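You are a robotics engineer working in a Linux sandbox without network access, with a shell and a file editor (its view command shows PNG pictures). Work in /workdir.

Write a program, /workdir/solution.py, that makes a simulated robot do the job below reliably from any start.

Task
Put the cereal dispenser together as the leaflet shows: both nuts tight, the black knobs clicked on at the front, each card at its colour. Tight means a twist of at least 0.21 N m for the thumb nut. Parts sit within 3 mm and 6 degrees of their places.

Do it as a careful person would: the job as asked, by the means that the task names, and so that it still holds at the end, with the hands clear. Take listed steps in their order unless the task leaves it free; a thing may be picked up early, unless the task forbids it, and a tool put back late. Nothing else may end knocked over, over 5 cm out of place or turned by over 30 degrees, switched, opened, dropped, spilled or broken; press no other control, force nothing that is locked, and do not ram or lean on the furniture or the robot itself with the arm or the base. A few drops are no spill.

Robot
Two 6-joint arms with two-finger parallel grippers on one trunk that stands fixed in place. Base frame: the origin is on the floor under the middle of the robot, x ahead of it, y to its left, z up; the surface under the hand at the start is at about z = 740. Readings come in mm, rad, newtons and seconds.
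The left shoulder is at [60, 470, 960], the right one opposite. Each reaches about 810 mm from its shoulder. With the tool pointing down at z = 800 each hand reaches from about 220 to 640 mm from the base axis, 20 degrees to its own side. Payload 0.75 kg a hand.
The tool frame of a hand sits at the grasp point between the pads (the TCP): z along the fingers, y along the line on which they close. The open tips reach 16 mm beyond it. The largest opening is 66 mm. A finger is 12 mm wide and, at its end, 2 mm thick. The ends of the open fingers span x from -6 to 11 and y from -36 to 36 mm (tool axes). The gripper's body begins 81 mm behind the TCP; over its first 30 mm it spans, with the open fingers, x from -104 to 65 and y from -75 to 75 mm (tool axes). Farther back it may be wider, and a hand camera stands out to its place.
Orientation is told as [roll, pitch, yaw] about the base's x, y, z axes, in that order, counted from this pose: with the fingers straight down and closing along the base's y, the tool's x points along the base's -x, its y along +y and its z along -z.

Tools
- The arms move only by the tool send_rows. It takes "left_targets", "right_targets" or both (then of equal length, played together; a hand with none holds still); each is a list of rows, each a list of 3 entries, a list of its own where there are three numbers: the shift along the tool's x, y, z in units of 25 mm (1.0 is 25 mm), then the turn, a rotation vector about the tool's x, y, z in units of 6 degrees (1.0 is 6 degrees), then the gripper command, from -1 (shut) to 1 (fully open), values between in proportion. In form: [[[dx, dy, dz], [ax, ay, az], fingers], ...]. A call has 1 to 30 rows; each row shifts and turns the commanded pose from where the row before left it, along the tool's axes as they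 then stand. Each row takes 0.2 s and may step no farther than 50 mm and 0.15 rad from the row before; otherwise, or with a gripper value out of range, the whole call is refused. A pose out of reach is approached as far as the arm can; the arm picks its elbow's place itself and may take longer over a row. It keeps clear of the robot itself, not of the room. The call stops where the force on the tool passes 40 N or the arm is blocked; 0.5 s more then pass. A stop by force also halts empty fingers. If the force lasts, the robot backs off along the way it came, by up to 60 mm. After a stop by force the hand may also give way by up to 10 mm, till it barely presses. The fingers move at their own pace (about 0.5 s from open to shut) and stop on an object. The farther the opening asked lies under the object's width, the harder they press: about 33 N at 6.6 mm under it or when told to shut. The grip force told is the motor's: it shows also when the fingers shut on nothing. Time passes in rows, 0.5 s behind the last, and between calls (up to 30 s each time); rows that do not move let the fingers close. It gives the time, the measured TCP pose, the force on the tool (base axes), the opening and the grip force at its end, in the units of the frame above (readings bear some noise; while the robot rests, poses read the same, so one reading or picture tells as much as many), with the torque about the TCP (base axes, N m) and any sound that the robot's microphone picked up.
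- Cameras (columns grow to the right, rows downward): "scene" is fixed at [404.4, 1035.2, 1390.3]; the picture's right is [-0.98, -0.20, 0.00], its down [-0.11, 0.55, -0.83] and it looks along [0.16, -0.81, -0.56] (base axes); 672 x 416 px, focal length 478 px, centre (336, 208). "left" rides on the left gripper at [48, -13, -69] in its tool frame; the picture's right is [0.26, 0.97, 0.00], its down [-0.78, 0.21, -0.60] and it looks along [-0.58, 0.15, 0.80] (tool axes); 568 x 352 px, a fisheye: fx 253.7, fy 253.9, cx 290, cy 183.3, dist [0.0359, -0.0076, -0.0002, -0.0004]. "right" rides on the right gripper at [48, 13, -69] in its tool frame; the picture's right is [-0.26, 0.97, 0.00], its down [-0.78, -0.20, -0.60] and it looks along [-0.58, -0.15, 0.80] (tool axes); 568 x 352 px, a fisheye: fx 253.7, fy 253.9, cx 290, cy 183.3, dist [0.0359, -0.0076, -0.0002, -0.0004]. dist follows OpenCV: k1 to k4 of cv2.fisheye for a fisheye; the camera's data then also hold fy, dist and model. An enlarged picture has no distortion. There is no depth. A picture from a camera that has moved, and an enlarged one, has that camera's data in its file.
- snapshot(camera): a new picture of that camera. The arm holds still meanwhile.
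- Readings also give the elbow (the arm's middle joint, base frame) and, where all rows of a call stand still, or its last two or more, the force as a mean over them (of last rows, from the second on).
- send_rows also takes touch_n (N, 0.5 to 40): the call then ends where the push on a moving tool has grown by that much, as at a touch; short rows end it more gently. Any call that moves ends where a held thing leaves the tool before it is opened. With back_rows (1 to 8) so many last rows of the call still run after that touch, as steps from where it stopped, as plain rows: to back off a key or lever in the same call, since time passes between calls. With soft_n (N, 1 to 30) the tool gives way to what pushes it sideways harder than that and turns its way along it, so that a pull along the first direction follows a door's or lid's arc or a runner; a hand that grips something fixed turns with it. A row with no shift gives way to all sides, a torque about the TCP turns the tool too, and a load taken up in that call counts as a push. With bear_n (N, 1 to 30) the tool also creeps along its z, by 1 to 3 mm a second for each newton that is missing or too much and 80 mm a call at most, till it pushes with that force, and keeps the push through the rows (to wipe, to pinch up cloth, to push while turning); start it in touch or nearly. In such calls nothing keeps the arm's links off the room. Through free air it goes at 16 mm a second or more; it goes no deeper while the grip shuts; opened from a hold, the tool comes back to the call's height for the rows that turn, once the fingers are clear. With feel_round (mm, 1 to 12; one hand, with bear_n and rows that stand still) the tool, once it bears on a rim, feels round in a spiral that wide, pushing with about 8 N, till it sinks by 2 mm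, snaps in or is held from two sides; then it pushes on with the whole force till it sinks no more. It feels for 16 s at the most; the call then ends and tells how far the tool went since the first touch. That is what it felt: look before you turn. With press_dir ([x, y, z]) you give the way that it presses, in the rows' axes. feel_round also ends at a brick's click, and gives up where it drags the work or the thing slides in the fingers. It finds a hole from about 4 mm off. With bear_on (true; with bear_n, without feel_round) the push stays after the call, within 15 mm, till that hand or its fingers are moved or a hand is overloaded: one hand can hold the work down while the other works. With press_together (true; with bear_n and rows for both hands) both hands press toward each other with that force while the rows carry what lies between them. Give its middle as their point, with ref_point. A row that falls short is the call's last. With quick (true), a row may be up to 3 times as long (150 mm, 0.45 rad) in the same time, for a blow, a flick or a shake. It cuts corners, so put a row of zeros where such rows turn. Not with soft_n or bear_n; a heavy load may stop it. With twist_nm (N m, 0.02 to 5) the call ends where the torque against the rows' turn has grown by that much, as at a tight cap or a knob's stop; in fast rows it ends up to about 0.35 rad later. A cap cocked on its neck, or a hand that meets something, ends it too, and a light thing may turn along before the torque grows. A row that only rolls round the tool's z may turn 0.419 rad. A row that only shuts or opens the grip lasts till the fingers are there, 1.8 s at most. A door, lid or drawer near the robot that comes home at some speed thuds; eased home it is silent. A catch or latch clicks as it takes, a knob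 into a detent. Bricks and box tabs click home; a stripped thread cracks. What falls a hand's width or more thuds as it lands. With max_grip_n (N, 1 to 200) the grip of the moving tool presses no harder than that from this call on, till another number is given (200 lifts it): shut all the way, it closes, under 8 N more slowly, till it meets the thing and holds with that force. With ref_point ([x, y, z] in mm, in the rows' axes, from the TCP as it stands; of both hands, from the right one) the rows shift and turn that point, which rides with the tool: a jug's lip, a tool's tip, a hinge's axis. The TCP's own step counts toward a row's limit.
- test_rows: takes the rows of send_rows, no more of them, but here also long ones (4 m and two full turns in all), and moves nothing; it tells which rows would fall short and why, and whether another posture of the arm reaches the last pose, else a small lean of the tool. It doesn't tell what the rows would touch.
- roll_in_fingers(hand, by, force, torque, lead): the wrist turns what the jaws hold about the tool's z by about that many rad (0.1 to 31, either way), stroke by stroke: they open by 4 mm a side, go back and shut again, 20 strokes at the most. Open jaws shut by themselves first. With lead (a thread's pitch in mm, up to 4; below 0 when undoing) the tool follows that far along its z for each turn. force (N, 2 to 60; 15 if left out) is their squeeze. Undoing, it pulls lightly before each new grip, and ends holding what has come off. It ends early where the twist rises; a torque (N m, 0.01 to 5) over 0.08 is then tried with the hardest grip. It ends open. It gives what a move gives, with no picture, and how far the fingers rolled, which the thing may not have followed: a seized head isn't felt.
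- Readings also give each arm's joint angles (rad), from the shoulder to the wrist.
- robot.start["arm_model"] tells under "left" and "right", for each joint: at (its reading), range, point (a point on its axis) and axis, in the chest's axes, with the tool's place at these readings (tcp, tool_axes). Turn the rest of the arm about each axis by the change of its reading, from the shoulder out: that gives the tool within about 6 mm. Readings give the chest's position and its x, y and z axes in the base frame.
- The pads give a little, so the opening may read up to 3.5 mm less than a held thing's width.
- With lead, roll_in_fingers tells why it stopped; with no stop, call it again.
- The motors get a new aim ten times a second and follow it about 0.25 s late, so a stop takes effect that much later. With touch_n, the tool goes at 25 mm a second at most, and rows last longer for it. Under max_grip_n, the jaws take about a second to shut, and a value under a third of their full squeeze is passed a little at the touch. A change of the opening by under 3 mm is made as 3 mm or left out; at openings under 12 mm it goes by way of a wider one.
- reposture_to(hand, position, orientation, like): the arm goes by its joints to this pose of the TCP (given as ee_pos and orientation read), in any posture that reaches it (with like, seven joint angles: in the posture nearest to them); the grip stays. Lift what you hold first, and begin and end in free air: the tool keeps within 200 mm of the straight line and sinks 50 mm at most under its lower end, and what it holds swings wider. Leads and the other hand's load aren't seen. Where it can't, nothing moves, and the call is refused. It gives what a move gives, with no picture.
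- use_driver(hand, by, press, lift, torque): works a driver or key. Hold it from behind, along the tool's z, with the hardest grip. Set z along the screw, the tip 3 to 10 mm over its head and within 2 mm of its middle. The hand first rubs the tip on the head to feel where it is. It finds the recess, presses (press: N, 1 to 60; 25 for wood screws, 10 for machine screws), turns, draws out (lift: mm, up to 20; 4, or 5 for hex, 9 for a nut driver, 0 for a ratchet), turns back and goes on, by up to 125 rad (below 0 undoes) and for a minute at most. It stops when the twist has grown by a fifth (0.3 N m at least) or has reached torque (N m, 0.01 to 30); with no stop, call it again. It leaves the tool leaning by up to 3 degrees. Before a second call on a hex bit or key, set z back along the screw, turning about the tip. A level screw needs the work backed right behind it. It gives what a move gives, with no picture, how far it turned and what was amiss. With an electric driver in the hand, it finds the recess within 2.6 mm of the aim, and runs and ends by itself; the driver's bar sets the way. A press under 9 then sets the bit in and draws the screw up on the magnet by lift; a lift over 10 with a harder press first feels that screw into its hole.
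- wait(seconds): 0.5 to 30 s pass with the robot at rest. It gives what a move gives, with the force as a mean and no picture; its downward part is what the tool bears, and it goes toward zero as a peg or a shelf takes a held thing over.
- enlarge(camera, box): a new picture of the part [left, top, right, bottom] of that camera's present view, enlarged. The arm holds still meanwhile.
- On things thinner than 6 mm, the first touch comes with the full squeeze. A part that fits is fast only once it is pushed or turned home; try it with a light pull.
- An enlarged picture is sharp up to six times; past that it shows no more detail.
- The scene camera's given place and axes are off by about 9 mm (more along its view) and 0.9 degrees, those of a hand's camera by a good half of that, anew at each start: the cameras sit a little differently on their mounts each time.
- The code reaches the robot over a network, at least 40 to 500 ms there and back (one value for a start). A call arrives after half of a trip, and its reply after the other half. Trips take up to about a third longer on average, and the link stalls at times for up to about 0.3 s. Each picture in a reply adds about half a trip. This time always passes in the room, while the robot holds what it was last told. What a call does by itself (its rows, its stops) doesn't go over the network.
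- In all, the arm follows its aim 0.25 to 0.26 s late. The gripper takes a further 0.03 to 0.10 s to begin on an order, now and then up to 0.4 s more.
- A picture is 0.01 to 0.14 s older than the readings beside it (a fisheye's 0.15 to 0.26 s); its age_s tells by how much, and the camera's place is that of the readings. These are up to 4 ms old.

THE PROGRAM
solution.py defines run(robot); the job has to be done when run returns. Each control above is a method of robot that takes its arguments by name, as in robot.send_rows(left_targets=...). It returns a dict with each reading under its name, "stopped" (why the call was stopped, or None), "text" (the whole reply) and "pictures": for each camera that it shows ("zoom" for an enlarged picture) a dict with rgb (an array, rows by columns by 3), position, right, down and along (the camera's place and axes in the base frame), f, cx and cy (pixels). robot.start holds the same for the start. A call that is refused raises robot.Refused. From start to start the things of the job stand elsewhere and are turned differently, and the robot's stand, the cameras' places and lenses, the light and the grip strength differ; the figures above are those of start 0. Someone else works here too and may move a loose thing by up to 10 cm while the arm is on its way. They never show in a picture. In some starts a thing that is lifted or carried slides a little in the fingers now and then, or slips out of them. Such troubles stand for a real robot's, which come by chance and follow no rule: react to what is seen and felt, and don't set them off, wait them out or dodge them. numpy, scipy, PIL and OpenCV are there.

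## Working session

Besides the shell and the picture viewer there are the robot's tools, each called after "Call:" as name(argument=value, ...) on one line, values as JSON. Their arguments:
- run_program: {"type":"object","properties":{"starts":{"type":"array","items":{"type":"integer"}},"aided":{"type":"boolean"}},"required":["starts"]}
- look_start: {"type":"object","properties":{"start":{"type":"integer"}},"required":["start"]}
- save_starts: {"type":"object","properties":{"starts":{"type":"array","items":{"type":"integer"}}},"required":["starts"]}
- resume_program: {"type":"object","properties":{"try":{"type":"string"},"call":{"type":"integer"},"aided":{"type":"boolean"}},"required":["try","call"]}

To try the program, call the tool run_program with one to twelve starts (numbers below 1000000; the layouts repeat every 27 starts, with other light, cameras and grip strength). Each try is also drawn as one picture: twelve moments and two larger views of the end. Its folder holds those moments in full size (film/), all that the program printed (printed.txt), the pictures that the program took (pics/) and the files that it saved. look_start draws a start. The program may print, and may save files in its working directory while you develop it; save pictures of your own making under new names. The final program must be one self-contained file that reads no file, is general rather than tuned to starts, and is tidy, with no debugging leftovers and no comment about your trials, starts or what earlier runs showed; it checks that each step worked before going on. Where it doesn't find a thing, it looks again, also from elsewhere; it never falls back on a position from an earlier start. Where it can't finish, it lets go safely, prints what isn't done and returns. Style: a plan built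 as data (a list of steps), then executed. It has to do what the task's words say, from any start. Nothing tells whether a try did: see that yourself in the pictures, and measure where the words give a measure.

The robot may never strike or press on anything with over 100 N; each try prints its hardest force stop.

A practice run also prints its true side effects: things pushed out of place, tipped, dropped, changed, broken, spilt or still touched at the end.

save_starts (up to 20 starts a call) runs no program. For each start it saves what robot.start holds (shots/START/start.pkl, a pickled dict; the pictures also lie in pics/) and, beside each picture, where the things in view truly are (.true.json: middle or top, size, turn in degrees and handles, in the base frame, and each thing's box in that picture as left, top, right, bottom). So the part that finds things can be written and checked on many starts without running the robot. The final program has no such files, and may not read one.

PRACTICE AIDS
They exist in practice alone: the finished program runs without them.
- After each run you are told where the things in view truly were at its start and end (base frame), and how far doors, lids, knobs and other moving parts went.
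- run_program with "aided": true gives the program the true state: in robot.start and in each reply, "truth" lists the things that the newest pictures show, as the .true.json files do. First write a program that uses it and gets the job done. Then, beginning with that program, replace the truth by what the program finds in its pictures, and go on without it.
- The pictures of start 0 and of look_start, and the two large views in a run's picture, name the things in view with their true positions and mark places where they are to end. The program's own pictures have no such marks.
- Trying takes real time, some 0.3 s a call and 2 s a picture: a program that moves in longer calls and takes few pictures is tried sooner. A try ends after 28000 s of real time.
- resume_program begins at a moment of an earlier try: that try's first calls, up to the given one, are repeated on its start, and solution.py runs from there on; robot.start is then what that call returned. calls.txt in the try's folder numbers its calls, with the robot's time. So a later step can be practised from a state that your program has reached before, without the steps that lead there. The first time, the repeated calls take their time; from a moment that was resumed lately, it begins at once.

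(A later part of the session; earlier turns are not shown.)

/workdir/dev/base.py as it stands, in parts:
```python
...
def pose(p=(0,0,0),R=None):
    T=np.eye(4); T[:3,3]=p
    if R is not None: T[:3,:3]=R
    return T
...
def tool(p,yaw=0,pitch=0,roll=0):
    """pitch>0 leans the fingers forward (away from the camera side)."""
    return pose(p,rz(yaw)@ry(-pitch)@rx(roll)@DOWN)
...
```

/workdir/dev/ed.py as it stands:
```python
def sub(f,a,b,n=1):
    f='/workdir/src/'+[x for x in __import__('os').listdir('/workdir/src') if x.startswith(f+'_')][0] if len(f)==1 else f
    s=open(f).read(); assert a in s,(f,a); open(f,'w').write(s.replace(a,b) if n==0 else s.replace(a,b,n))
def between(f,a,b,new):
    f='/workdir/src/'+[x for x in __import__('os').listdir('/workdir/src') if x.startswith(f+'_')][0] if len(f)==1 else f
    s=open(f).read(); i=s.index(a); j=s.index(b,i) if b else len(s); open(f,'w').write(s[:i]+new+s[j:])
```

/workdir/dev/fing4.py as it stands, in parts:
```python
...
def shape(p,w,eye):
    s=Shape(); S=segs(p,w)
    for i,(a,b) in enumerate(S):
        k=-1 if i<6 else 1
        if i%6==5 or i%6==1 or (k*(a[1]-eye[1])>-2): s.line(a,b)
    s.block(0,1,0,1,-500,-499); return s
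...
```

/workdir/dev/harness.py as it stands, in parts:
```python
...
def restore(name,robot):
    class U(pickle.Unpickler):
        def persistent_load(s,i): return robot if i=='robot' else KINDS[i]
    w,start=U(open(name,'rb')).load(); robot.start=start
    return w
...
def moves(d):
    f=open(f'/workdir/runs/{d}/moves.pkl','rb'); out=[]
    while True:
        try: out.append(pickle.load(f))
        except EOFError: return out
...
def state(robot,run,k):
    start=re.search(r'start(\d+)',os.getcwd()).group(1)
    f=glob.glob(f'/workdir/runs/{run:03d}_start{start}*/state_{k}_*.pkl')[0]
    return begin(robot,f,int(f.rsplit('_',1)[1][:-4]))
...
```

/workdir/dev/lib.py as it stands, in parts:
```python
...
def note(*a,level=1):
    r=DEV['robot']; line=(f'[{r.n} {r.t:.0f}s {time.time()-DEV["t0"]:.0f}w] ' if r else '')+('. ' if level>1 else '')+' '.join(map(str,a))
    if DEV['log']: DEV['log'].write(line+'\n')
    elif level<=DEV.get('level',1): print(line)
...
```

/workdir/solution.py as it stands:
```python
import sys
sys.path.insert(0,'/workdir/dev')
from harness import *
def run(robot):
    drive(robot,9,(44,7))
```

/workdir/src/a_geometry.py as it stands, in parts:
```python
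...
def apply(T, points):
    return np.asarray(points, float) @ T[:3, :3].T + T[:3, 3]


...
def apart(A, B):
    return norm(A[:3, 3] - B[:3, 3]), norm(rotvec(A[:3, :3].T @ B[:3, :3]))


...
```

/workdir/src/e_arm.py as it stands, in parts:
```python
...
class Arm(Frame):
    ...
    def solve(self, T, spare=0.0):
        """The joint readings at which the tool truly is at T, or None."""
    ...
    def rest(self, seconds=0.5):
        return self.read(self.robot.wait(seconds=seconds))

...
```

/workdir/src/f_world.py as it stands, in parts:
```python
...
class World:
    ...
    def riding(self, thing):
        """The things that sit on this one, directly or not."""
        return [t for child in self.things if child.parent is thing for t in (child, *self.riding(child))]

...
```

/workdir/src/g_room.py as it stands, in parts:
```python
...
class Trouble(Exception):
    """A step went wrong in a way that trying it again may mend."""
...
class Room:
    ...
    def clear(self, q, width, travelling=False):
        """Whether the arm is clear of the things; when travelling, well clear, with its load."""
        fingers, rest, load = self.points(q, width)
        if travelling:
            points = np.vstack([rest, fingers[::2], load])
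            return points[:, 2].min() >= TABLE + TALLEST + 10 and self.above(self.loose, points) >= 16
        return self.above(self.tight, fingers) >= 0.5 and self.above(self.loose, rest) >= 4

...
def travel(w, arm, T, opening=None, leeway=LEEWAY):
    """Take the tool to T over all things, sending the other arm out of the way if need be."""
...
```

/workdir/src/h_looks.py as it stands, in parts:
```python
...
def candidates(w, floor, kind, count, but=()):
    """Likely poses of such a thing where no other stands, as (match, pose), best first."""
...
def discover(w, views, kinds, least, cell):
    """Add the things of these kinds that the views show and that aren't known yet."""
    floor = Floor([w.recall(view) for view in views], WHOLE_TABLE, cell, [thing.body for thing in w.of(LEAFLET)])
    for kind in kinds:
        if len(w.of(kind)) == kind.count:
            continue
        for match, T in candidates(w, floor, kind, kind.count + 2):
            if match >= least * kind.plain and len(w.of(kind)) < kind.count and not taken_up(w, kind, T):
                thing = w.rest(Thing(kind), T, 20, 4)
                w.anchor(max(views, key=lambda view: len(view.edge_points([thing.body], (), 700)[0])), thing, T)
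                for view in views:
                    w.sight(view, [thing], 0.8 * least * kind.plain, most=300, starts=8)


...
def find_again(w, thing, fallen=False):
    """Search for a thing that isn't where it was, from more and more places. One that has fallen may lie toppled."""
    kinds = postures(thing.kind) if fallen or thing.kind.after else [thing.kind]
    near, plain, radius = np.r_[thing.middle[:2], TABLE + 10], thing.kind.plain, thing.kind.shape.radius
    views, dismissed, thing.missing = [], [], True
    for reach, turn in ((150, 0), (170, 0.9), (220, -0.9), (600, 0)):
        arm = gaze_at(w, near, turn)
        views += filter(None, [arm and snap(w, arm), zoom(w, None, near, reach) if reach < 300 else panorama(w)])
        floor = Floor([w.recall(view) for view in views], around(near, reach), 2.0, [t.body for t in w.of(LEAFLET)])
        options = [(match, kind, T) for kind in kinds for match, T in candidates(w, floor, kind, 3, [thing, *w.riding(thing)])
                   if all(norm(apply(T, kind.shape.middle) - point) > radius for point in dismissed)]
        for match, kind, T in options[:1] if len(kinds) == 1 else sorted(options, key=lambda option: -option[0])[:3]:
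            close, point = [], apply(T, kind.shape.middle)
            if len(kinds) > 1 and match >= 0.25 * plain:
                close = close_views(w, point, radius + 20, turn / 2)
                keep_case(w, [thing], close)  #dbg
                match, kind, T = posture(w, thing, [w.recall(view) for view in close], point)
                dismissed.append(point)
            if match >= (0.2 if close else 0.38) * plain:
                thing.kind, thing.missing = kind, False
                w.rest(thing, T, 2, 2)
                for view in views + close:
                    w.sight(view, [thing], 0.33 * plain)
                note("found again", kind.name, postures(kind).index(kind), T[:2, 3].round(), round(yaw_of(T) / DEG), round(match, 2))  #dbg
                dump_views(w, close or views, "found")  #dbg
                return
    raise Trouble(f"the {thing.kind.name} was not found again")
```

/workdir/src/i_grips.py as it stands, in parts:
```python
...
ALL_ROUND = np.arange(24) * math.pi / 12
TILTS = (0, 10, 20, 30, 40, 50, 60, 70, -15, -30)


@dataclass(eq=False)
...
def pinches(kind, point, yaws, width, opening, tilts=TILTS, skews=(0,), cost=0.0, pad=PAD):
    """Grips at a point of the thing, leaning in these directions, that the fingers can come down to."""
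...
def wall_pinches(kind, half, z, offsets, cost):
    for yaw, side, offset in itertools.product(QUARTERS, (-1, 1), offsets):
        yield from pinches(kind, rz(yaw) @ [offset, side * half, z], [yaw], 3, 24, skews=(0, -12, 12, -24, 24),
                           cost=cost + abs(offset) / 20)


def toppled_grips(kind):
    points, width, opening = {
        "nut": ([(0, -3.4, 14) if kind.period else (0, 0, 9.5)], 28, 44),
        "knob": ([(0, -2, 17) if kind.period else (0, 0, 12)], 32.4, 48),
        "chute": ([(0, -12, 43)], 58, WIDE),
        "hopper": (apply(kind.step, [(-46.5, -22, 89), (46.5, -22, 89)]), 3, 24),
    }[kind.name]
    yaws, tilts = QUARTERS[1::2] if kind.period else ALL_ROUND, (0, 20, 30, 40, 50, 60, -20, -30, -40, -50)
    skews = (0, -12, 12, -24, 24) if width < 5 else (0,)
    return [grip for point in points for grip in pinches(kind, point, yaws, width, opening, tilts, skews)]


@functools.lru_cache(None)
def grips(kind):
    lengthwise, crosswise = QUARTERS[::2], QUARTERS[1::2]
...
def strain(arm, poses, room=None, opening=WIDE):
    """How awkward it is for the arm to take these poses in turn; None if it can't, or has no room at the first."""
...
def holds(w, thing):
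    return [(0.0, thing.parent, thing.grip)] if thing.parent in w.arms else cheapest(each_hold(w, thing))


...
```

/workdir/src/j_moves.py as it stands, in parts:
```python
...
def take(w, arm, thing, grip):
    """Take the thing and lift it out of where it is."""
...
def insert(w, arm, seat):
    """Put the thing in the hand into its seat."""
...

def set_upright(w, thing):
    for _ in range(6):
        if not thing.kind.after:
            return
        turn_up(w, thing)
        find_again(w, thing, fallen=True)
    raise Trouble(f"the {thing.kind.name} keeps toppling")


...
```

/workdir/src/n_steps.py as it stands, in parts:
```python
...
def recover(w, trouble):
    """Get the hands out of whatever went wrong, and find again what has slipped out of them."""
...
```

```bash
cd /workdir && W=200 dev/lg 045 'STEP|TROUBLE|posture|found again|turn up|gripped|placed|aside|free' | head -12; ls runs/045_start80/*found*; cp $(ls runs/045_start80/*found* | head -1) /tmp/a.jpg; python3 - <<'E'
import sys; sys.path.insert(0,'/workdir/dev')
from harness import *
for d in sorted(glob.glob('/workdir/runs/0[34]*')):
    d=os.path.basename(d)
    if not os.path.exists(f'/workdir/runs/{d}/moves.pkl'): continue
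    st=glob.glob(f'/workdir/runs/{d}/state_*')
    for m in moves(d):
        if m['stopped'] and 'left the tool' in m['stopped']:
            try: w=restore(st[0],type('R',(),{})())
            except Exception as e: pass
            a=getattr(w,m['side']); T0,T1=a.tool(m['q0']),a.tool(m['q'])
            print(d,m['n'],m['held'],m['rows'],m['stopped'][11:18],T0[:3,3].round(),T1[:3,3].round(),round(apart(T0,T1)[1]*57),m['by'][-4:])
E
```

```text
== 045_start80
[422 0s] STEP 8 second thumb nut on its stud
[433 673s] gripped nut left tilt 0 miss 0.7 width 25.9 of 28 29.9
[436 678s] TROUBLE second thumb nut on its stud the left arm stopped: stopped in row 6 (left hand): the held thing left the tool; the commanded pose is now the measured one
[452 702s] posture 1:110/0.03@[259. 295.]-91 1:100/0.14@[230. 238.]0 1:80/0.09@[234. 239.]-178 1:70/0.07@[210. 275.]-90 2:60/0.07@[233. 244.]0 2:60/0.06@[236. 244.]0 0:50/0.07@[232. 246.]0 2:50/0.06@[
[457 717s] posture 1:200/0.40@[317. 73.]4 1:160/0.31@[317. 69.]-176 1:130/0.32@[319. 78.]-85 1:110/0.13@[319. 73.]-92 2:80/0.14@[323. 72.]0 2:50/0.06@[322. 45.]0 2:40/0.06@[323. 38.]0 0:30/0.13@[324. 
[457 717s] found again nut 1 [317. 73.] 4 0.4
[457 717s] free up nut []
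[457 717s] TROUBLE second thumb nut on its stud no grip serves to right the nut
[459 723s] free up nut []
[459 723s] TROUBLE second thumb nut on its stud no grip serves to right the nut
[461 726s] free up nut []
runs/045_start80/v0457_found.jpg
031_start23 73 bridge 6 row 6 ( [359. -23. 761.] [362. -23. 787.] 1 ['take', 'slide', 'move', 'follow']
034_start37 177 lid 6 row 6 ( [320. 186. 774.] [320. 185. 799.] 0 ['take', 'slide', 'move', 'follow']
034_start37 1154 lid 32 row 7 ( [ 461. -545.  798.] [ 480. -512.  946.] 10 ['bring_over', 'travel', 'move', 'follow']
036_start58 79 pan 6 row 5 ( [ 281. -124.  765.] [ 284. -125.  794.] 1 ['take', 'slide', 'move', 'follow']
037_start66 351 nut 16 row 4 ( [ 260. -341.  784.] [ 262. -342.  853.] 1 ['bring_over', 'travel', 'move', 'follow']
037_start68 60 bridge 19 row 5 ( [464. -67. 787.] [466. -73. 883.] 1 ['set_down', 'travel', 'move', 'follow']
037_start70 269 bridge 25 row 10  [374. 517. 783.] [488. 371. 957.] 29 ['bring_over', 'travel', 'move', 'follow']
037_start83 400 nut 32 row 6 ( [262.  38. 793.] [259.  49. 944.] 2 ['bring_over', 'travel', 'move', 'follow']
039_start61 148 nut 6 row 6 ( [247. -63. 762.] [248. -61. 788.] 0 ['take', 'slide', 'move', 'follow']
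042_start61 626 hopper 36 row 8 ( [630. 157. 864.] [611. 171. 997.] 5 ['run', 'travel', 'move', 'follow']
043_start83 401 nut 32 row 6 ( [262.  38. 791.] [260.  51. 942.] 1 ['bring_over', 'travel', 'move', 'follow']
044_start72 1070 lid 37 row 8 ( [523. 287. 797.] [ 476.  311. 1013.] 8 ['bring_over', 'travel', 'move', 'follow']
044_start80 56 bridge 24 row 6 ( [438. -45. 784.] [439. -44. 885.] 0 ['set_down', 'travel', 'move', 'follow']
044_start80 435 nut 40 row 6 ( [302.  91. 791.] [303.  92. 929.] 2 ['bring_over', 'travel', 'move', 'follow']
044_start80 458 nut 38 row 7 ( [299.  89. 789.] [290. 100. 942.] 1 ['bring_over', 'travel', 'move', 'follow']
044_start81 97 None 7 row 5 ( [484. 130. 780.] [444.  99. 780.] 1 ['perform', 'bring_stand', 'drag', 'follow']
044_start81 767 nut 6 row 5 ( [308. -19. 762.] [309. -16. 791.] 1 ['take', 'slide', 'move', 'follow']
045_start80 436 nut 39 row 6 ( [302.  84. 794.] [299.  91. 931.] 1 ['bring_over', 'travel', 'move', 'follow']
```

View /tmp/a.jpg

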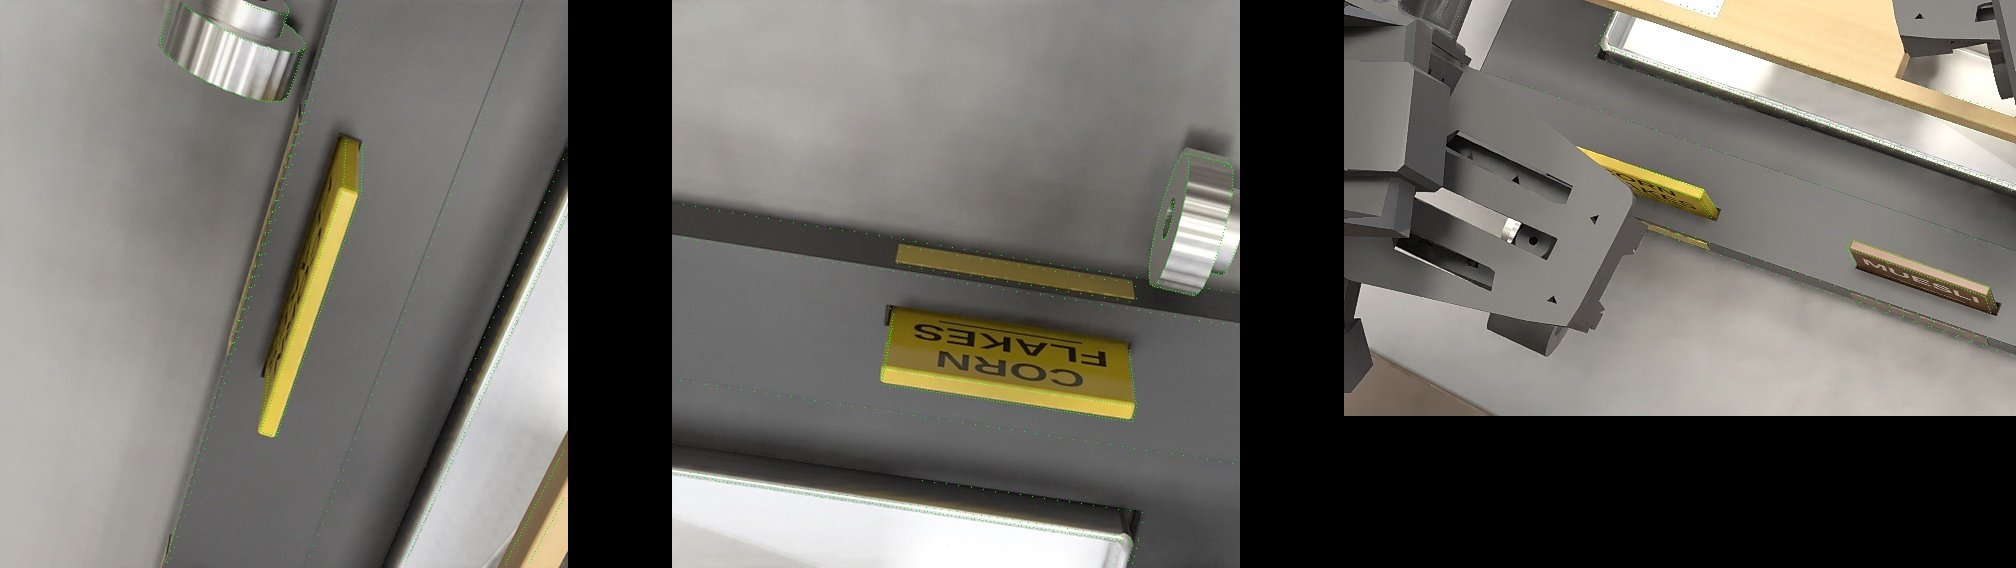

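```bash
cd /workdir && python3 - <<'E'
import sys; sys.path.insert(0,'dev')
from ed import *
between('i','def toppled_grips','@functools.lru_cache(None)\ndef grips','''def toppled_grips(kind):
    lengthwise, crosswise, tilts = QUARTERS[::2], QUARTERS[1::2], (0, 20, 30, 40, 50, 60, -20, -30, -40, -50)
    ways = {
        ("nut", True): [((0, -3.4, 14), crosswise, 28, 44), ((0, 0, 17), lengthwise, 14.8, 30)],
        ("nut", False): [((0, 0, 9.5), ALL_ROUND, 28, 44)],
        ("knob", True): [((0, -2, 17), crosswise, 32.4, 48), ((0, 0, 20), lengthwise, 22, 38)],
        ("knob", False): [((0, 0, 12), ALL_ROUND, 32.4, 48)],
        ("chute", True): [((0, -12, 43), crosswise, 58, WIDE)],
        ("hopper", True): [(apply(kind.step, (x, -22, 89)), crosswise, 3, 24) for x in (-46.5, 46.5)],
    }[kind.name, bool(kind.period)]
    return [grip for way in ways for grip in pinches(kind, *way, tilts, SKEWS if way[2] < 5 else (0,))]


''')
sub('i',"skews=(0, -12, 12, -24, 24),\n                           cost=cost + abs(offset) / 20)","skews=SKEWS, cost=cost + abs(offset) / 20)")
sub('i',"TILTS = (0, 10, 20, 30, 40, 50, 60, 70, -15, -30)\n","TILTS = (0, 10, 20, 30, 40, 50, 60, 70, -15, -30)\nSKEWS = (0, -12, 12, -24, 24)\n")
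sub('h','''        options = [(match, kind, T) for kind in kinds for match, T in candidates(w, floor, kind, 3, [thing, *w.riding(thing)])
                   if all(norm(apply(T, kind.shape.middle) - point) > radius for point in dismissed)]
        for match, kind, T in options[:1] if len(kinds) == 1 else sorted(options, key=lambda option: -option[0])[:3]:
            close, point = [], apply(T, kind.shape.middle)
            if len(kinds) > 1 and match >= 0.25 * plain:
''','''        for kind in kinds:
            match, T = next(((match, T) for match, T in candidates(w, floor, kind, 3, [thing, *w.riding(thing)])
                             if all(norm(apply(T, kind.shape.middle) - point) > radius for point in dismissed)), (0.0, thing.T))
            close, point = [], apply(T, kind.shape.middle)
            if len(kinds) > 1 and match >= 0.15 * plain:
''')
sub('j',"def set_upright(w, thing):\n    for _ in range(6):","def set_upright(w, thing):\n    for _ in range(8):")
E
cat > dev/nutdrop.py <<'E'
import sys
sys.path.insert(0,'/workdir/dev')
from harness import *
def run(robot):
    w=state(robot,44,6); rng=np.random.default_rng(w.robot.n)
    for k in range(8):
            thing=w.of(NUT)[k%2]
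            try:
                ways=holds(w,thing)
                _,arm,grip=ways[0]
                p=thing.T[:3,3].copy()
                take(w,arm,thing,grip)
                for _ in range(300):
                    a=rng.uniform(0,110)*DEG
                    P=pose(p+[0,0,rng.uniform(60,130)],rz(rng.uniform(0,7))@rx(a)@rz(rng.uniform(0,7)))
                    q=arm.solve(P@inv(thing.local),SPARE)
                    if q is not None and Room(w,arm).clear(q,66) and strain(arm,[P@inv(thing.local)])<1.5: break
                travel(w,arm,P@inv(thing.local))
                arm.grip(66); arm.rest(2); note('DROP',round(a/DEG),P[:3,3].round()); arm.width=0
                raise Trouble('dropped')
            except Trouble as e:
                for k in range(3):
                    try: recover(w,e); break
                    except Trouble as e2: note('TROUBLE',e2); e=e2
                else: note('FAILED'); return
                note('AFTER')
E
cp dev/nutdrop.py solution.py; ls runs/044_start{80,75,78}/state_6*
```

```text
runs/044_start75/state_6_442.pkl
runs/044_start78/state_6_384.pkl
runs/044_start80/state_6_394.pkl
```

Call:
resume_program(try="044_start80", call=394)

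```text
start 80: the program ran to its end; ended at 1197 s after 299 calls; force stops 0; side effects: none; picture: runs/046_start80/film.png
truly, at the start (base frame, mm): cereal stand middle [566.0, -74.0, 806.0], turned 89.0 degrees; crumb pan middle [316.0, -54.0, 749.0], turned -99.0 degrees; bridge board middle [441.0, -48.0, 746.0], turned -93.0 degrees; cereal chute middle [482.0, 151.0, 782.0], turned -87.0 degrees; paddle wheel middle [376.0, 166.0, 760.0], turned -108.0 degrees; cereal hopper middle [593.0, 175.0, 789.0], turned 169.0 degrees; hopper lid middle [504.0, 359.0, 756.0], turned -168.0 degrees; cereal chute middle [318.0, -414.0, 782.0], turned -73.0 degrees; paddle wheel middle [347.0, -277.0, 760.0], turned -88.0 degrees; cereal hopper middle [650.0, -340.0, 789.0], turned 132.0 degrees; hopper lid middle [662.0, -506.0, 756.0], turned -36.0 degrees; name card middle [411.0, -455.0, 766.0], turned -90.0 degrees; name card middle [459.0, -455.0, 766.0], turned -90.0 degrees; thumb nut middle [302.0, 94.0, 747.0], turned -81.0 degrees; wheel knob middle [498.0, 253.0, 751.0], turned -55.0 degrees; thumb nut middle [334.0, -212.0, 747.0], turned -112.0 degrees
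truly, at the end (base frame, mm): cereal stand middle [417.0, -10.0, 806.0], turned -82.0 degrees; crumb pan middle [436.0, -8.0, 756.0], turned -82.0 degrees; bridge board middle [436.0, -8.0, 851.0], turned -82.0 degrees; cereal chute middle [361.0, 389.0, 782.0], turned -90.0 degrees; paddle wheel middle [627.0, 389.0, 760.0], turned -164.0 degrees; cereal hopper middle [593.0, 175.0, 789.0], turned 169.0 degrees; hopper lid middle [504.0, 359.0, 756.0], turned -168.0 degrees; cereal chute middle [318.0, -414.0, 782.0], turned -73.0 degrees; paddle wheel middle [547.0, -244.0, 760.0], turned -59.0 degrees; cereal hopper middle [650.0, -340.0, 789.0], turned 132.0 degrees; hopper lid middle [662.0, -506.0, 756.0], turned -36.0 degrees; name card middle [356.0, 40.0, 769.0], turned -82.0 degrees; name card middle [372.0, -75.0, 769.0], turned -82.0 degrees; thumb nut middle [71.0, 210.0, 53.0], turned 5.0 degrees; wheel knob middle [498.0, 253.0, 751.0], turned -55.0 degrees; thumb nut middle [515.0, -353.0, 747.0], turned -81.0 degrees
```

Call:
resume_program(try="044_start78", call=384)

```text
start 78: the program ran to its end; ended at 1953 s after 643 calls; force stops 0; side effects: none; picture: runs/047_start78/film.png
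truly, at the start (base frame, mm): cereal stand middle [524.0, -79.0, 806.0], turned -89.0 degrees; crumb pan middle [318.0, -70.0, 749.0], turned 89.0 degrees; bridge board middle [405.0, -90.0, 746.0], turned -91.0 degrees; cereal chute middle [648.0, 294.0, 782.0], turned -178.0 degrees; paddle wheel middle [363.0, 159.0, 760.0], turned -110.0 degrees; cereal hopper middle [501.0, 231.0, 789.0], turned 28.0 degrees; hopper lid middle [541.0, 416.0, 756.0], turned -66.0 degrees; cereal chute middle [547.0, -304.0, 782.0], turned 97.0 degrees; paddle wheel middle [423.0, -297.0, 760.0], turned -99.0 degrees; cereal hopper middle [688.0, -233.0, 789.0], turned 163.0 degrees; hopper lid middle [601.0, -478.0, 756.0], turned 73.0 degrees; name card middle [368.0, -494.0, 766.0], turned -89.0 degrees; name card middle [416.0, -494.0, 766.0], turned -89.0 degrees; thumb nut middle [307.0, 91.0, 747.0], turned -78.0 degrees; wheel knob middle [533.0, 109.0, 751.0], turned 4.0 degrees; thumb nut middle [334.0, -213.0, 747.0], turned -115.0 degrees
truly, at the end (base frame, mm): cereal stand middle [418.0, -9.0, 806.0], turned -88.0 degrees; crumb pan middle [440.0, -9.0, 756.0], turned 92.0 degrees; bridge board middle [439.0, -9.0, 851.0], turned -88.0 degrees; cereal chute middle [648.0, 294.0, 782.0], turned -178.0 degrees; paddle wheel middle [383.0, 205.0, 760.0], turned 180.0 degrees; cereal hopper middle [470.0, 299.0, 789.0], turned 60.0 degrees; hopper lid middle [541.0, 416.0, 756.0], turned -66.0 degrees; cereal chute middle [547.0, -304.0, 782.0], turned 97.0 degrees; paddle wheel middle [423.0, -297.0, 760.0], turned -99.0 degrees; cereal hopper middle [688.0, -233.0, 789.0], turned 163.0 degrees; hopper lid middle [601.0, -478.0, 756.0], turned 73.0 degrees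; name card middle [362.0, 48.0, 769.0], turned -88.0 degrees; name card middle [366.0, -68.0, 769.0], turned -89.0 degrees; thumb nut middle [384.0, 383.0, 747.0], turned 81.0 degrees; wheel knob middle [260.0, 143.0, 751.0], turned 86.0 degrees; thumb nut middle [383.0, -384.0, 747.0], turned -171.0 degrees
```

```bash
cd /workdir && for r in 046 047; do W=130 dev/lg $r 'TROUBLE|posture|found again|turn up|DROP|AFTER|FAILED|free'; done
```

```text
== 046_start80
[409 650s] DROP 33 [327. -214. 813.]
[419 666s] posture 0:250/0.41@[332. -216.]0 2:180/0.23@[332. -216.]0 1:110/0.15@[332. -222.]178 1:100/0.14@[326. -216.]93 1:100/0.
[419 666s] found again nut 0 [332. -216.] 0 0.41
[419 666s] AFTER
[435 701s] DROP 19 [298. 93. 806.]
[447 725s] posture 0:230/0.37@[298. 116.]0 2:180/0.22@[298. 116.]0 1:110/0.14@[291. 119.]-101 1:110/0.10@[291. 118.]-101 1:100/0.1
[447 725s] found again nut 0 [298. 116.] 0 0.37
[447 725s] AFTER
[459 752s] DROP 22 [332. -216. 811.]
[469 771s] posture 2:210/0.36@[293. -255.]0 0:170/0.36@[292. -257.]0 1:90/0.14@[292. -262.]-4 1:90/0.13@[292. -262.]-3 1:80/0.15@[
[469 771s] found again nut 2 [293. -255.] 0 0.36
[469 771s] turn up nut 28 2 5.2 right -40 [504. -356.] True
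[497 819s] posture 1:100/0.18@[340. -293.]1 1:90/0.27@[361. -292.]2 1:70/0.14@[345. -297.]-179 1:70/0.18@[336. -259.]1
[497 819s] found again nut 1 [361. -292.] 2 0.27
[497 819s] free up nut ['wheel']
[512 843s] turn up nut 18 0 2.2 right 0 [360. -272.] False
[522 861s] posture 1:140/0.16@[241. -159.]90 1:140/0.11@[241. -194.]89 1:140/0.08@[241. -211.]90 2:50/0.08@[235. -158.]0 2:50/0.08
[526 874s] posture 1:140/0.10@[239. -270.]90 1:140/0.13@[240. -211.]89 1:120/0.14@[245. -210.]-91 1:110/0.06@[244. -270.]-90 2:60/
[533 890s] posture 1:90/0.10@[218. -296.]102 1:80/0.15@[216. -367.]178 1:70/0.07@[216. -322.]-118 1:60/0.08@[222. -296.]-71 2:60/0
[539 910s] posture 1:180/0.11@[229. -480.]108 1:150/0.11@[229. -479.]-74 1:150/0.08@[235. -519.]106 1:140/0.07@[236. -519.]-76 2:7
[555 929s] posture 1:90/0.14@[397. -483.]89 1:80/0.11@[397. -472.]91 1:80/0.13@[397. -483.]89 1:80/0.12@[397. -443.]90
[555 929s] TROUBLE the nut was not found again
[563 946s] posture 1:140/0.09@[240. -210.]90 1:130/0.09@[241. -190.]89 1:110/0.08@[241. -189.]-91 1:100/0.06@[240. -216.]-90 2:60/
[571 963s] posture 1:330/0.45@[504. -352.]-164 2:130/0.15@[502. -348.]0 0:110/0.16@[502. -350.]0 2:110/0.12@[504. -352.]0 2:30/0.0
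[571 963s] found again nut 1 [504. -352.] -164 0.45
[571 963s] turn up nut 11 1 2.7 right -40 [504. -356.] True
[599 1012s] posture 0:240/0.39@[506. -357.]0 2:180/0.22@[507. -356.]0 1:100/0.13@[503. -362.]151 1:100/0.14@[503. -362.]152 1:90/0
[599 1012s] found again nut 0 [506. -357.] 0 0.39
[599 1012s] AFTER
[614 1044s] DROP 3 [298. 116. 844.]
[625 1065s] posture 2:290/0.36@[265. 120.]0 0:240/0.39@[265. 122.]0 0:230/0.36@[265. 121.]0 1:120/0.15@[266. 122.]-9 1:100/0.14@[2
[625 1065s] found again nut 2 [265. 120.] 0 0.36
[625 1065s] turn up nut 58 6 4.9 left -40 [336. 208.] True
[638 1090s] TROUBLE the left arm stopped: stopped in row 6 (left hand): the held thing left the tool; the commanded pose is now th
[651 1108s] posture 2:330/0.41@[261. 123.]0 0:230/0.36@[261. 123.]0 1:110/0.05@[244. 165.]89 1:110/0.14@[255. 125.]-102 1:100/0.14
[651 1108s] found again nut 2 [261. 123.] 0 0.41
[651 1108s] turn up nut 62 6 4.8 left -40 [336. 196.] True
[662 1131s] TROUBLE the left arm stopped: stopped in row 7 (left hand): the held thing left the tool; the commanded pose is now th
[675 1149s] posture 1:90/0.09@[245. 13.]-84 1:90/0.08@[227. 89.]55 1:90/0.06@[225. 88.]-124 2:70/0.06@[237. 87.]0 1:70/0.06@[220. 
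[680 1164s] posture 1:80/0.17@[343. 54.]-89 1:70/0.04@[333. 28.]-85 1:70/0.13@[344. 55.]101 1:60/0.11@[349. 18.]101 0:40/0.05@[316
[685 1179s] posture 1:100/0.08@[244. -8.]-92 1:90/0.05@[244. -11.]87 1:70/0.05@[220. 63.]34 1:70/0.05@[219. 62.]-142 2:60/0.06@[22
[693 1196s] posture 1:120/0.14@[348. 22.]-77 1:100/0.19@[348. 21.]96 1:100/0.24@[346. 40.]97 1:90/0.19@[344. 42.]-83 2:40/0.05@[32
[693 1196s] found again nut 1 [346. 40.] 97 0.24
[693 1196s] free up nut []
[693 1196s] TROUBLE no grip serves to right the nut
[693 1196s] FAILED
== 047_start78
[400 696s] DROP 62 [335. -209. 819.]
[411 717s] posture 2:290/0.34@[282. -202.]0 0:260/0.38@[282. -202.]0 1:110/0.07@[261. -203.]92 1:100/0.13@[280. -208.]-28 1:90/0.1
[411 717s] found again nut 2 [282. -202.] 0 0.34
[411 717s] turn up nut 89 13 5.5 right -40 [360. -224.] True
[444 790s] posture 1:70/0.06@[482. -49.]105 1:70/0.07@[490. -47.]92 1:70/0.05@[487. -50.]-92 1:0/0.01@[493. -37.]1
[452 810s] posture 1:90/0.12@[467. -401.]-153 1:90/0.11@[466. -402.]-153 1:70/0.12@[468. -412.]-66
[457 825s] posture 1:110/0.11@[361. -36.]-89 1:90/0.05@[343. -42.]-85 1:80/0.04@[347. -46.]-85 1:80/0.03@[348. -61.]-85 2:50/0.04@
[473 850s] posture
[473 850s] TROUBLE the nut was not found again
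[482 864s] posture 1:320/0.39@[361. -229.]31 1:320/0.41@[361. -229.]31 1:320/0.37@[361. -229.]31 2:120/0.12@[365. -229.]0 2:110/0.
[482 864s] found again nut 1 [361. -229.] 31 0.39
[482 864s] turn up nut 7 1 3.4 right -40 [372. -212.] True
[511 924s] posture 0:230/0.36@[375. -214.]0 2:190/0.22@[375. -213.]0 1:110/0.13@[373. -220.]164 1:110/0.12@[373. -220.]165 1:90/0.
[511 924s] found again nut 0 [375. -214.] 0 0.36
[511 924s] AFTER
[527 959s] DROP 20 [308. 94. 855.]
[537 978s] posture 2:200/0.34@[291. 151.]0 1:160/0.15@[255. 152.]60 1:150/0.14@[255. 152.]-121 1:150/0.15@[252. 148.]-120 0:140/0.
[537 978s] found again nut 2 [291. 151.] 0 0.34
[537 978s] turn up nut 10 0 3.0 left 0 [312. 292.] False
[565 1028s] posture 2:290/0.34@[313. 291.]0 0:240/0.36@[312. 290.]0 0:220/0.33@[313. 291.]0 1:130/0.14@[312. 293.]10 1:100/0.13@[3
[565 1028s] found again nut 2 [313. 291.] 0 0.34
[565 1028s] turn up nut 62 7 5.4 left -40 [336. 328.] True
[596 1091s] posture 1:350/0.43@[339. 329.]165 2:130/0.14@[341. 330.]0 2:130/0.14@[338. 325.]0 0:100/0.14@[341. 332.]0 0:100/0.13@[
[596 1091s] found again nut 1 [339. 329.] 165 0.43
[596 1091s] turn up nut 13 1 4.0 left 50 [336. 328.] True
[629 1158s] posture 0:300/0.47@[336. 328.]0 2:210/0.25@[337. 328.]0 1:100/0.14@[342. 331.]-60 1:100/0.12@[333. 334.]20 2:30/0.02@[
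[629 1158s] found again nut 0 [336. 328.] 0 0.47
[629 1158s] AFTER
[642 1189s] DROP 59 [374. -214. 814.]
[652 1208s] posture 0:250/0.38@[447. -216.]0 2:190/0.22@[448. -216.]0 1:120/0.13@[445. -223.]-17 1:120/0.14@[443. -222.]-16 1:110/
[652 1208s] found again nut 0 [447. -216.] 0 0.38
[652 1208s] AFTER
[668 1241s] DROP 51 [337. 328. 865.]
[678 1260s] posture 0:310/0.47@[320. 180.]0 2:210/0.25@[320. 180.]0 1:130/0.13@[362. 189.]89 1:100/0.13@[320. 187.]-1 1:100/0.13@[
[678 1260s] found again nut 0 [320. 180.] 0 0.47
[678 1260s] AFTER
[693 1294s] DROP 52 [447. -216. 861.]
[704 1315s] posture 0:290/0.44@[525. -159.]0 2:190/0.22@[526. -159.]0 2:190/0.21@[526. -159.]0 1:110/0.14@[524. -166.]167 1:110/0.
[704 1315s] found again nut 0 [525. -159.] 0 0.44
[704 1315s] AFTER
[717 1344s] DROP 23 [320. 179. 821.]
[727 1362s] posture 2:290/0.35@[304. 229.]0 0:210/0.32@[303. 230.]0 1:100/0.13@[303. 231.]-3 1:100/0.12@[303. 231.]-3 1:100/0.12@[
[727 1362s] found again nut 2 [304. 229.] 0 0.35
[727 1362s] turn up nut 77 5 5.7 left -40 [336. 328.] True
[757 1425s] posture 1:350/0.44@[341. 327.]165 2:120/0.14@[340. 325.]0 2:120/0.13@[344. 329.]0 0:100/0.14@[341. 327.]0 2:60/0.08@[3
[757 1425s] found again nut 1 [341. 327.] 165 0.44
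[757 1425s] turn up nut 11 0 2.2 left 0 [372. 376.] False
[783 1469s] posture 1:360/0.47@[372. 374.]165 1:360/0.46@[372. 374.]165 2:130/0.15@[372. 373.]0 2:130/0.16@[372. 372.]0 0:110/0.15
[783 1469s] found again nut 1 [372. 374.] 165 0.47
[783 1469s] turn up nut 11 2 3.4 left -40 [384. 388.] True
[815 1531s] posture 0:290/0.45@[385. 386.]0 2:200/0.23@[385. 386.]0 2:190/0.23@[385. 386.]0 1:100/0.13@[389. 391.]-41 1:90/0.14@[3
[815 1531s] found again nut 0 [385. 386.] 0 0.45
[815 1531s] AFTER
[830 1561s] DROP 22 [525. -160. 803.]
[841 1582s] posture 2:330/0.40@[554. -198.]0 0:230/0.35@[553. -198.]0 1:120/0.15@[555. -199.]-117 1:110/0.13@[552. -205.]-16 1:110
[841 1582s] found again nut 2 [554. -198.] 0 0.4
[841 1582s] turn up nut 6 0 3.4 right 0 [396. -380.] False
[849 1604s] TROUBLE the fingers missed the nut
[852 1607s] turn up nut 3 0 4.8 right 20 [396. -380.] False
[881 1658s] posture 2:350/0.43@[395. -378.]0 0:260/0.41@[393. -377.]0 0:250/0.39@[396. -378.]0 1:120/0.14@[390. -375.]58 1:120/0.1
[881 1658s] found again nut 2 [395. -378.] 0 0.43
[881 1658s] turn up nut 115 13 5.4 right -40 [396. -380.] True
[911 1715s] posture 1:340/0.41@[397. -383.]46 1:340/0.42@[397. -383.]46 2:130/0.16@[401. -385.]0 2:120/0.15@[400. -386.]0 0:110/0.
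[911 1715s] found again nut 1 [397. -383.] 46 0.41
[911 1715s] turn up nut 26 1 3.4 right -40 [384. -380.] True
[940 1774s] posture 0:280/0.43@[385. -380.]0 2:200/0.22@[385. -380.]0 1:130/0.17@[379. -378.]64 1:110/0.13@[380. -385.]136 1:110/0
[940 1774s] found again nut 0 [385. -380.] 0 0.43
[940 1774s] AFTER
[954 1806s] DROP 62 [385. 387. 822.]
[964 1824s] posture 1:310/0.41@[400. 335.]-43 1:310/0.40@[400. 335.]-43 2:130/0.17@[399. 334.]0 2:120/0.15@[399. 334.]0 0:120/0.19
[964 1824s] found again nut 1 [400. 335.] -43 0.41
[964 1824s] turn up nut 5 0 4.4 left -40 [360. 364.] False
[996 1890s] posture 1:310/0.37@[362. 363.]-45 1:310/0.37@[362. 364.]-44 2:120/0.16@[361. 363.]0 0:110/0.17@[360. 363.]0 2:50/0.05@
[996 1890s] found again nut 1 [362. 363.] -45 0.37
[996 1890s] turn up nut 13 2 3.5 left -40 [384. 388.] True
[1027 1952s] posture 0:290/0.45@[381. 386.]0 2:200/0.24@[382. 386.]0 1:100/0.13@[375. 384.]115 1:90/0.12@[373. 386.]91 1:90/0.12@[
[1027 1952s] found again nut 0 [381. 386.] 0 0.45
[1027 1952s] AFTER
```

```bash
cd /workdir && grep -E "candidates|found again|posture" runs/046_start80/log.txt | sed -E 's/ +/ /g' | awk -F'[[ ]' '$2>=485 && $2<=571' | cut -c1-150 | head -30;  grep -E "candidates|found again|posture" runs/047_start78/log.txt | sed -E 's/ +/ /g' | awk -F'[[ ]' '$2>=430 && $2<=482 || $2>=955 && $2<=996' | cut -c1-150 | head -40
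```

```text
[492 811s 742w] . candidates nut 0.13/0.12@[ 512. -344.] 0.12/0.10@[ 492. -362.]
[492 811s 743w] . candidates nut 0.43/0.18@[ 360. -293.] 0.29/0.14@[ 462. -440.] 0.33/0.05@[ 362. -262.]
[497 819s 753w] posture 1:100/0.18@[ 340. -293.]1 1:90/0.27@[ 361. -292.]2 1:70/0.14@[ 345. -297.]-179 1:70/0.18@[ 336. -259.]1
[497 819s 753w] found again nut 1 [ 361. -292.] 2 0.27
[518 853s 787w] . candidates nut 0.14/0.16@[ 234. -171.] 0.15/0.00@[ 341. -405.]
[522 861s 798w] posture 1:140/0.16@[ 241. -159.]90 1:140/0.11@[ 241. -194.]89 1:140/0.08@[ 241. -211.]90 2:50/0.08@[ 235. -158.]0 2:50/0.08@[ 235. -15
[522 861s 798w] . candidates nut 0.29/0.35@[ 240. -233.] 0.30/0.16@[ 404. -353.] 0.31/0.14@[ 395. -435.]
[526 874s 813w] posture 1:140/0.10@[ 239. -270.]90 1:140/0.13@[ 240. -211.]89 1:120/0.14@[ 245. -210.]-91 1:110/0.06@[ 244. -270.]-90 2:60/0.10@[ 225.
[526 874s 813w] . candidates nut 0.25/0.00@[ 427. -351.] 0.15/0.00@[ 347. -407.]
[529 881s 818w] . candidates nut 0.14/0.17@[ 234. -171.]
[529 881s 818w] . candidates nut 0.29/0.08@[ 396. -458.] 0.29/0.08@[ 396. -433.] 0.29/0.05@[ 378. -451.]
[529 881s 819w] . candidates nut 0.13/0.16@[ 233. -323.] 0.12/0.11@[ 233. -349.] 0.14/0.01@[ 348. -409.]
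[533 890s 831w] posture 1:90/0.10@[ 218. -296.]102 1:80/0.15@[ 216. -367.]178 1:70/0.07@[ 216. -322.]-118 1:60/0.08@[ 222. -296.]-71 2:60/0.07@[ 215. 
[535 901s 838w] . candidates nut 0.14/0.17@[ 234. -171.] 0.14/0.15@[ 232. -448.] 0.14/0.14@[ 232. -470.]
[535 901s 839w] . candidates nut 0.29/0.08@[ 396. -433.] 0.27/0.09@[ 396. -469.] 0.26/0.00@[ 308. -447.]
[535 901s 839w] . candidates nut 0.14/0.17@[ 232. -481.] 0.20/0.10@[ 426. -355.] 0.13/0.13@[ 233. -452.]
[539 910s 850w] posture 1:180/0.11@[ 229. -480.]108 1:150/0.11@[ 229. -479.]-74 1:150/0.08@[ 235. -519.]106 1:140/0.07@[ 236. -519.]-76 2:70/0.09@[ 22
[550 917s 861w] . candidates nut
[550 917s 862w] . candidates nut 0.30/0.32@[ 396. -459.] 0.30/0.15@[ 396. -434.] 0.30/0.14@[486. -56.]
[555 929s 874w] posture 1:90/0.14@[ 397. -483.]89 1:80/0.11@[ 397. -472.]91 1:80/0.13@[ 397. -483.]89 1:80/0.12@[ 397. -443.]90
[555 929s 874w] . candidates nut 0.21/0.08@[500. 257.]
[555 929s 874w] TROUBLE the nut was not found again
[559 938s 881w] . candidates nut 0.14/0.17@[ 235. -171.]
[563 946s 892w] posture 1:140/0.09@[ 240. -210.]90 1:130/0.09@[ 241. -190.]89 1:110/0.08@[ 241. -189.]-91 1:100/0.06@[ 240. -216.]-90 2:60/0.09@[ 224.
[563 946s 892w] . candidates nut 0.29/0.14@[ 405. -354.] 0.33/0.10@[ 396. -436.] 0.25/0.07@[ 377. -436.]
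[563 946s 892w] . candidates nut 0.24/0.08@[ 426. -352.] 0.13/0.19@[ 223. -198.] 0.14/0.00@[ 347. -407.]
[566 952s 898w] . candidates nut 0.14/0.15@[ 492. -353.] 0.13/0.16@[ 234. -298.]
[571 963s 912w] posture 1:330/0.45@[ 504. -352.]-164 2:130/0.15@[ 502. -348.]0 0:110/0.16@[ 502. -350.]0 2:110/0.12@[ 504. -352.]0 2:30/0.03@[ 487. -3
[571 963s 912w] found again nut 1 [ 504. -352.] -164 0.45
[436 774s 728w] . candidates nut
[436 774s 728w] . candidates nut 0.29/0.14@[366. -83.] 0.24/0.17@[ 428. -309.] 0.27/0.14@[ 444. -311.]
[436 774s 728w] . candidates nut 0.16/0.15@[ 351. -234.]
[439 779s 732w] . candidates nut 0.15/0.13@[ 242. -364.] 0.13/0.04@[ 501. -135.]
[439 779s 733w] . candidates nut 0.30/0.28@[478. -70.] 0.31/0.23@[365. -62.] 0.30/0.16@[ 444. -310.]
[444 790s 746w] posture 1:70/0.06@[482. -49.]105 1:70/0.07@[490. -47.]92 1:70/0.05@[487. -50.]-92 1:0/0.01@[493. -37.]1
[444 790s 746w] . candidates nut 0.15/0.12@[ 243. -365.]
[447 800s 754w] . candidates nut 0.23/0.26@[ 468. -402.] 0.15/0.17@[ 243. -390.]
[452 810s 766w] posture 1:90/0.12@[ 467. -401.]-153 1:90/0.11@[ 466. -402.]-153 1:70/0.12@[ 468. -412.]-66
[452 810s 767w] . candidates nut 0.31/0.38@[478. -70.] 0.30/0.37@[365. -49.] 0.32/0.26@[ 467. -399.]
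[457 825s 783w] posture 1:110/0.11@[361. -36.]-89 1:90/0.05@[343. -42.]-85 1:80/0.04@[347. -46.]-85 1:80/0.03@[348. -61.]-85 2:50/0.04@[340. -43.]0 0:
[457 825s 783w] . candidates nut 0.15/0.14@[ 243. -365.]
[468 834s 795w] . candidates nut 0.22/0.33@[ 465. -401.]
[468 834s 796w] . candidates nut 0.32/0.36@[472. 81.] 0.32/0.34@[473. 60.] 0.33/0.25@[ 466. -400.]
[473 850s 809w] posture
[473 850s 809w] . candidates nut 0.27/0.00@[ 486. -412.]
[473 850s 809w] TROUBLE the nut was not found again
[477 855s 813w] . candidates nut 0.12/0.17@[ 353. -229.]
[482 864s 826w] posture 1:320/0.39@[ 361. -229.]31 1:320/0.41@[ 361. -229.]31 1:320/0.37@[ 361. -229.]31 2:120/0.12@[ 365. -229.]0 2:110/0.13@[ 366. -
[482 864s 826w] found again nut 1 [ 361. -229.] 31 0.39
[959 1814s 1719w] . candidates nut 0.15/0.24@[396. 333.] 0.15/0.14@[265. 510.]
[964 1824s 1732w] posture 1:310/0.41@[400. 335.]-43 1:310/0.40@[400. 335.]-43 2:130/0.17@[399. 334.]0 2:120/0.15@[399. 334.]0 0:120/0.19@[399. 332.]0 
[964 1824s 1732w] found again nut 1 [400. 335.] -43 0.41
[991 1880s 1780w] . candidates nut 0.17/0.23@[359. 360.]
[996 1890s 1793w] posture 1:310/0.37@[362. 363.]-45 1:310/0.37@[362. 364.]-44 2:120/0.16@[361. 363.]0 0:110/0.17@[360. 363.]0 2:50/0.05@[379. 367.]0 2
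[996 1890s 1793w] found again nut 1 [362. 363.] -45 0.37
```

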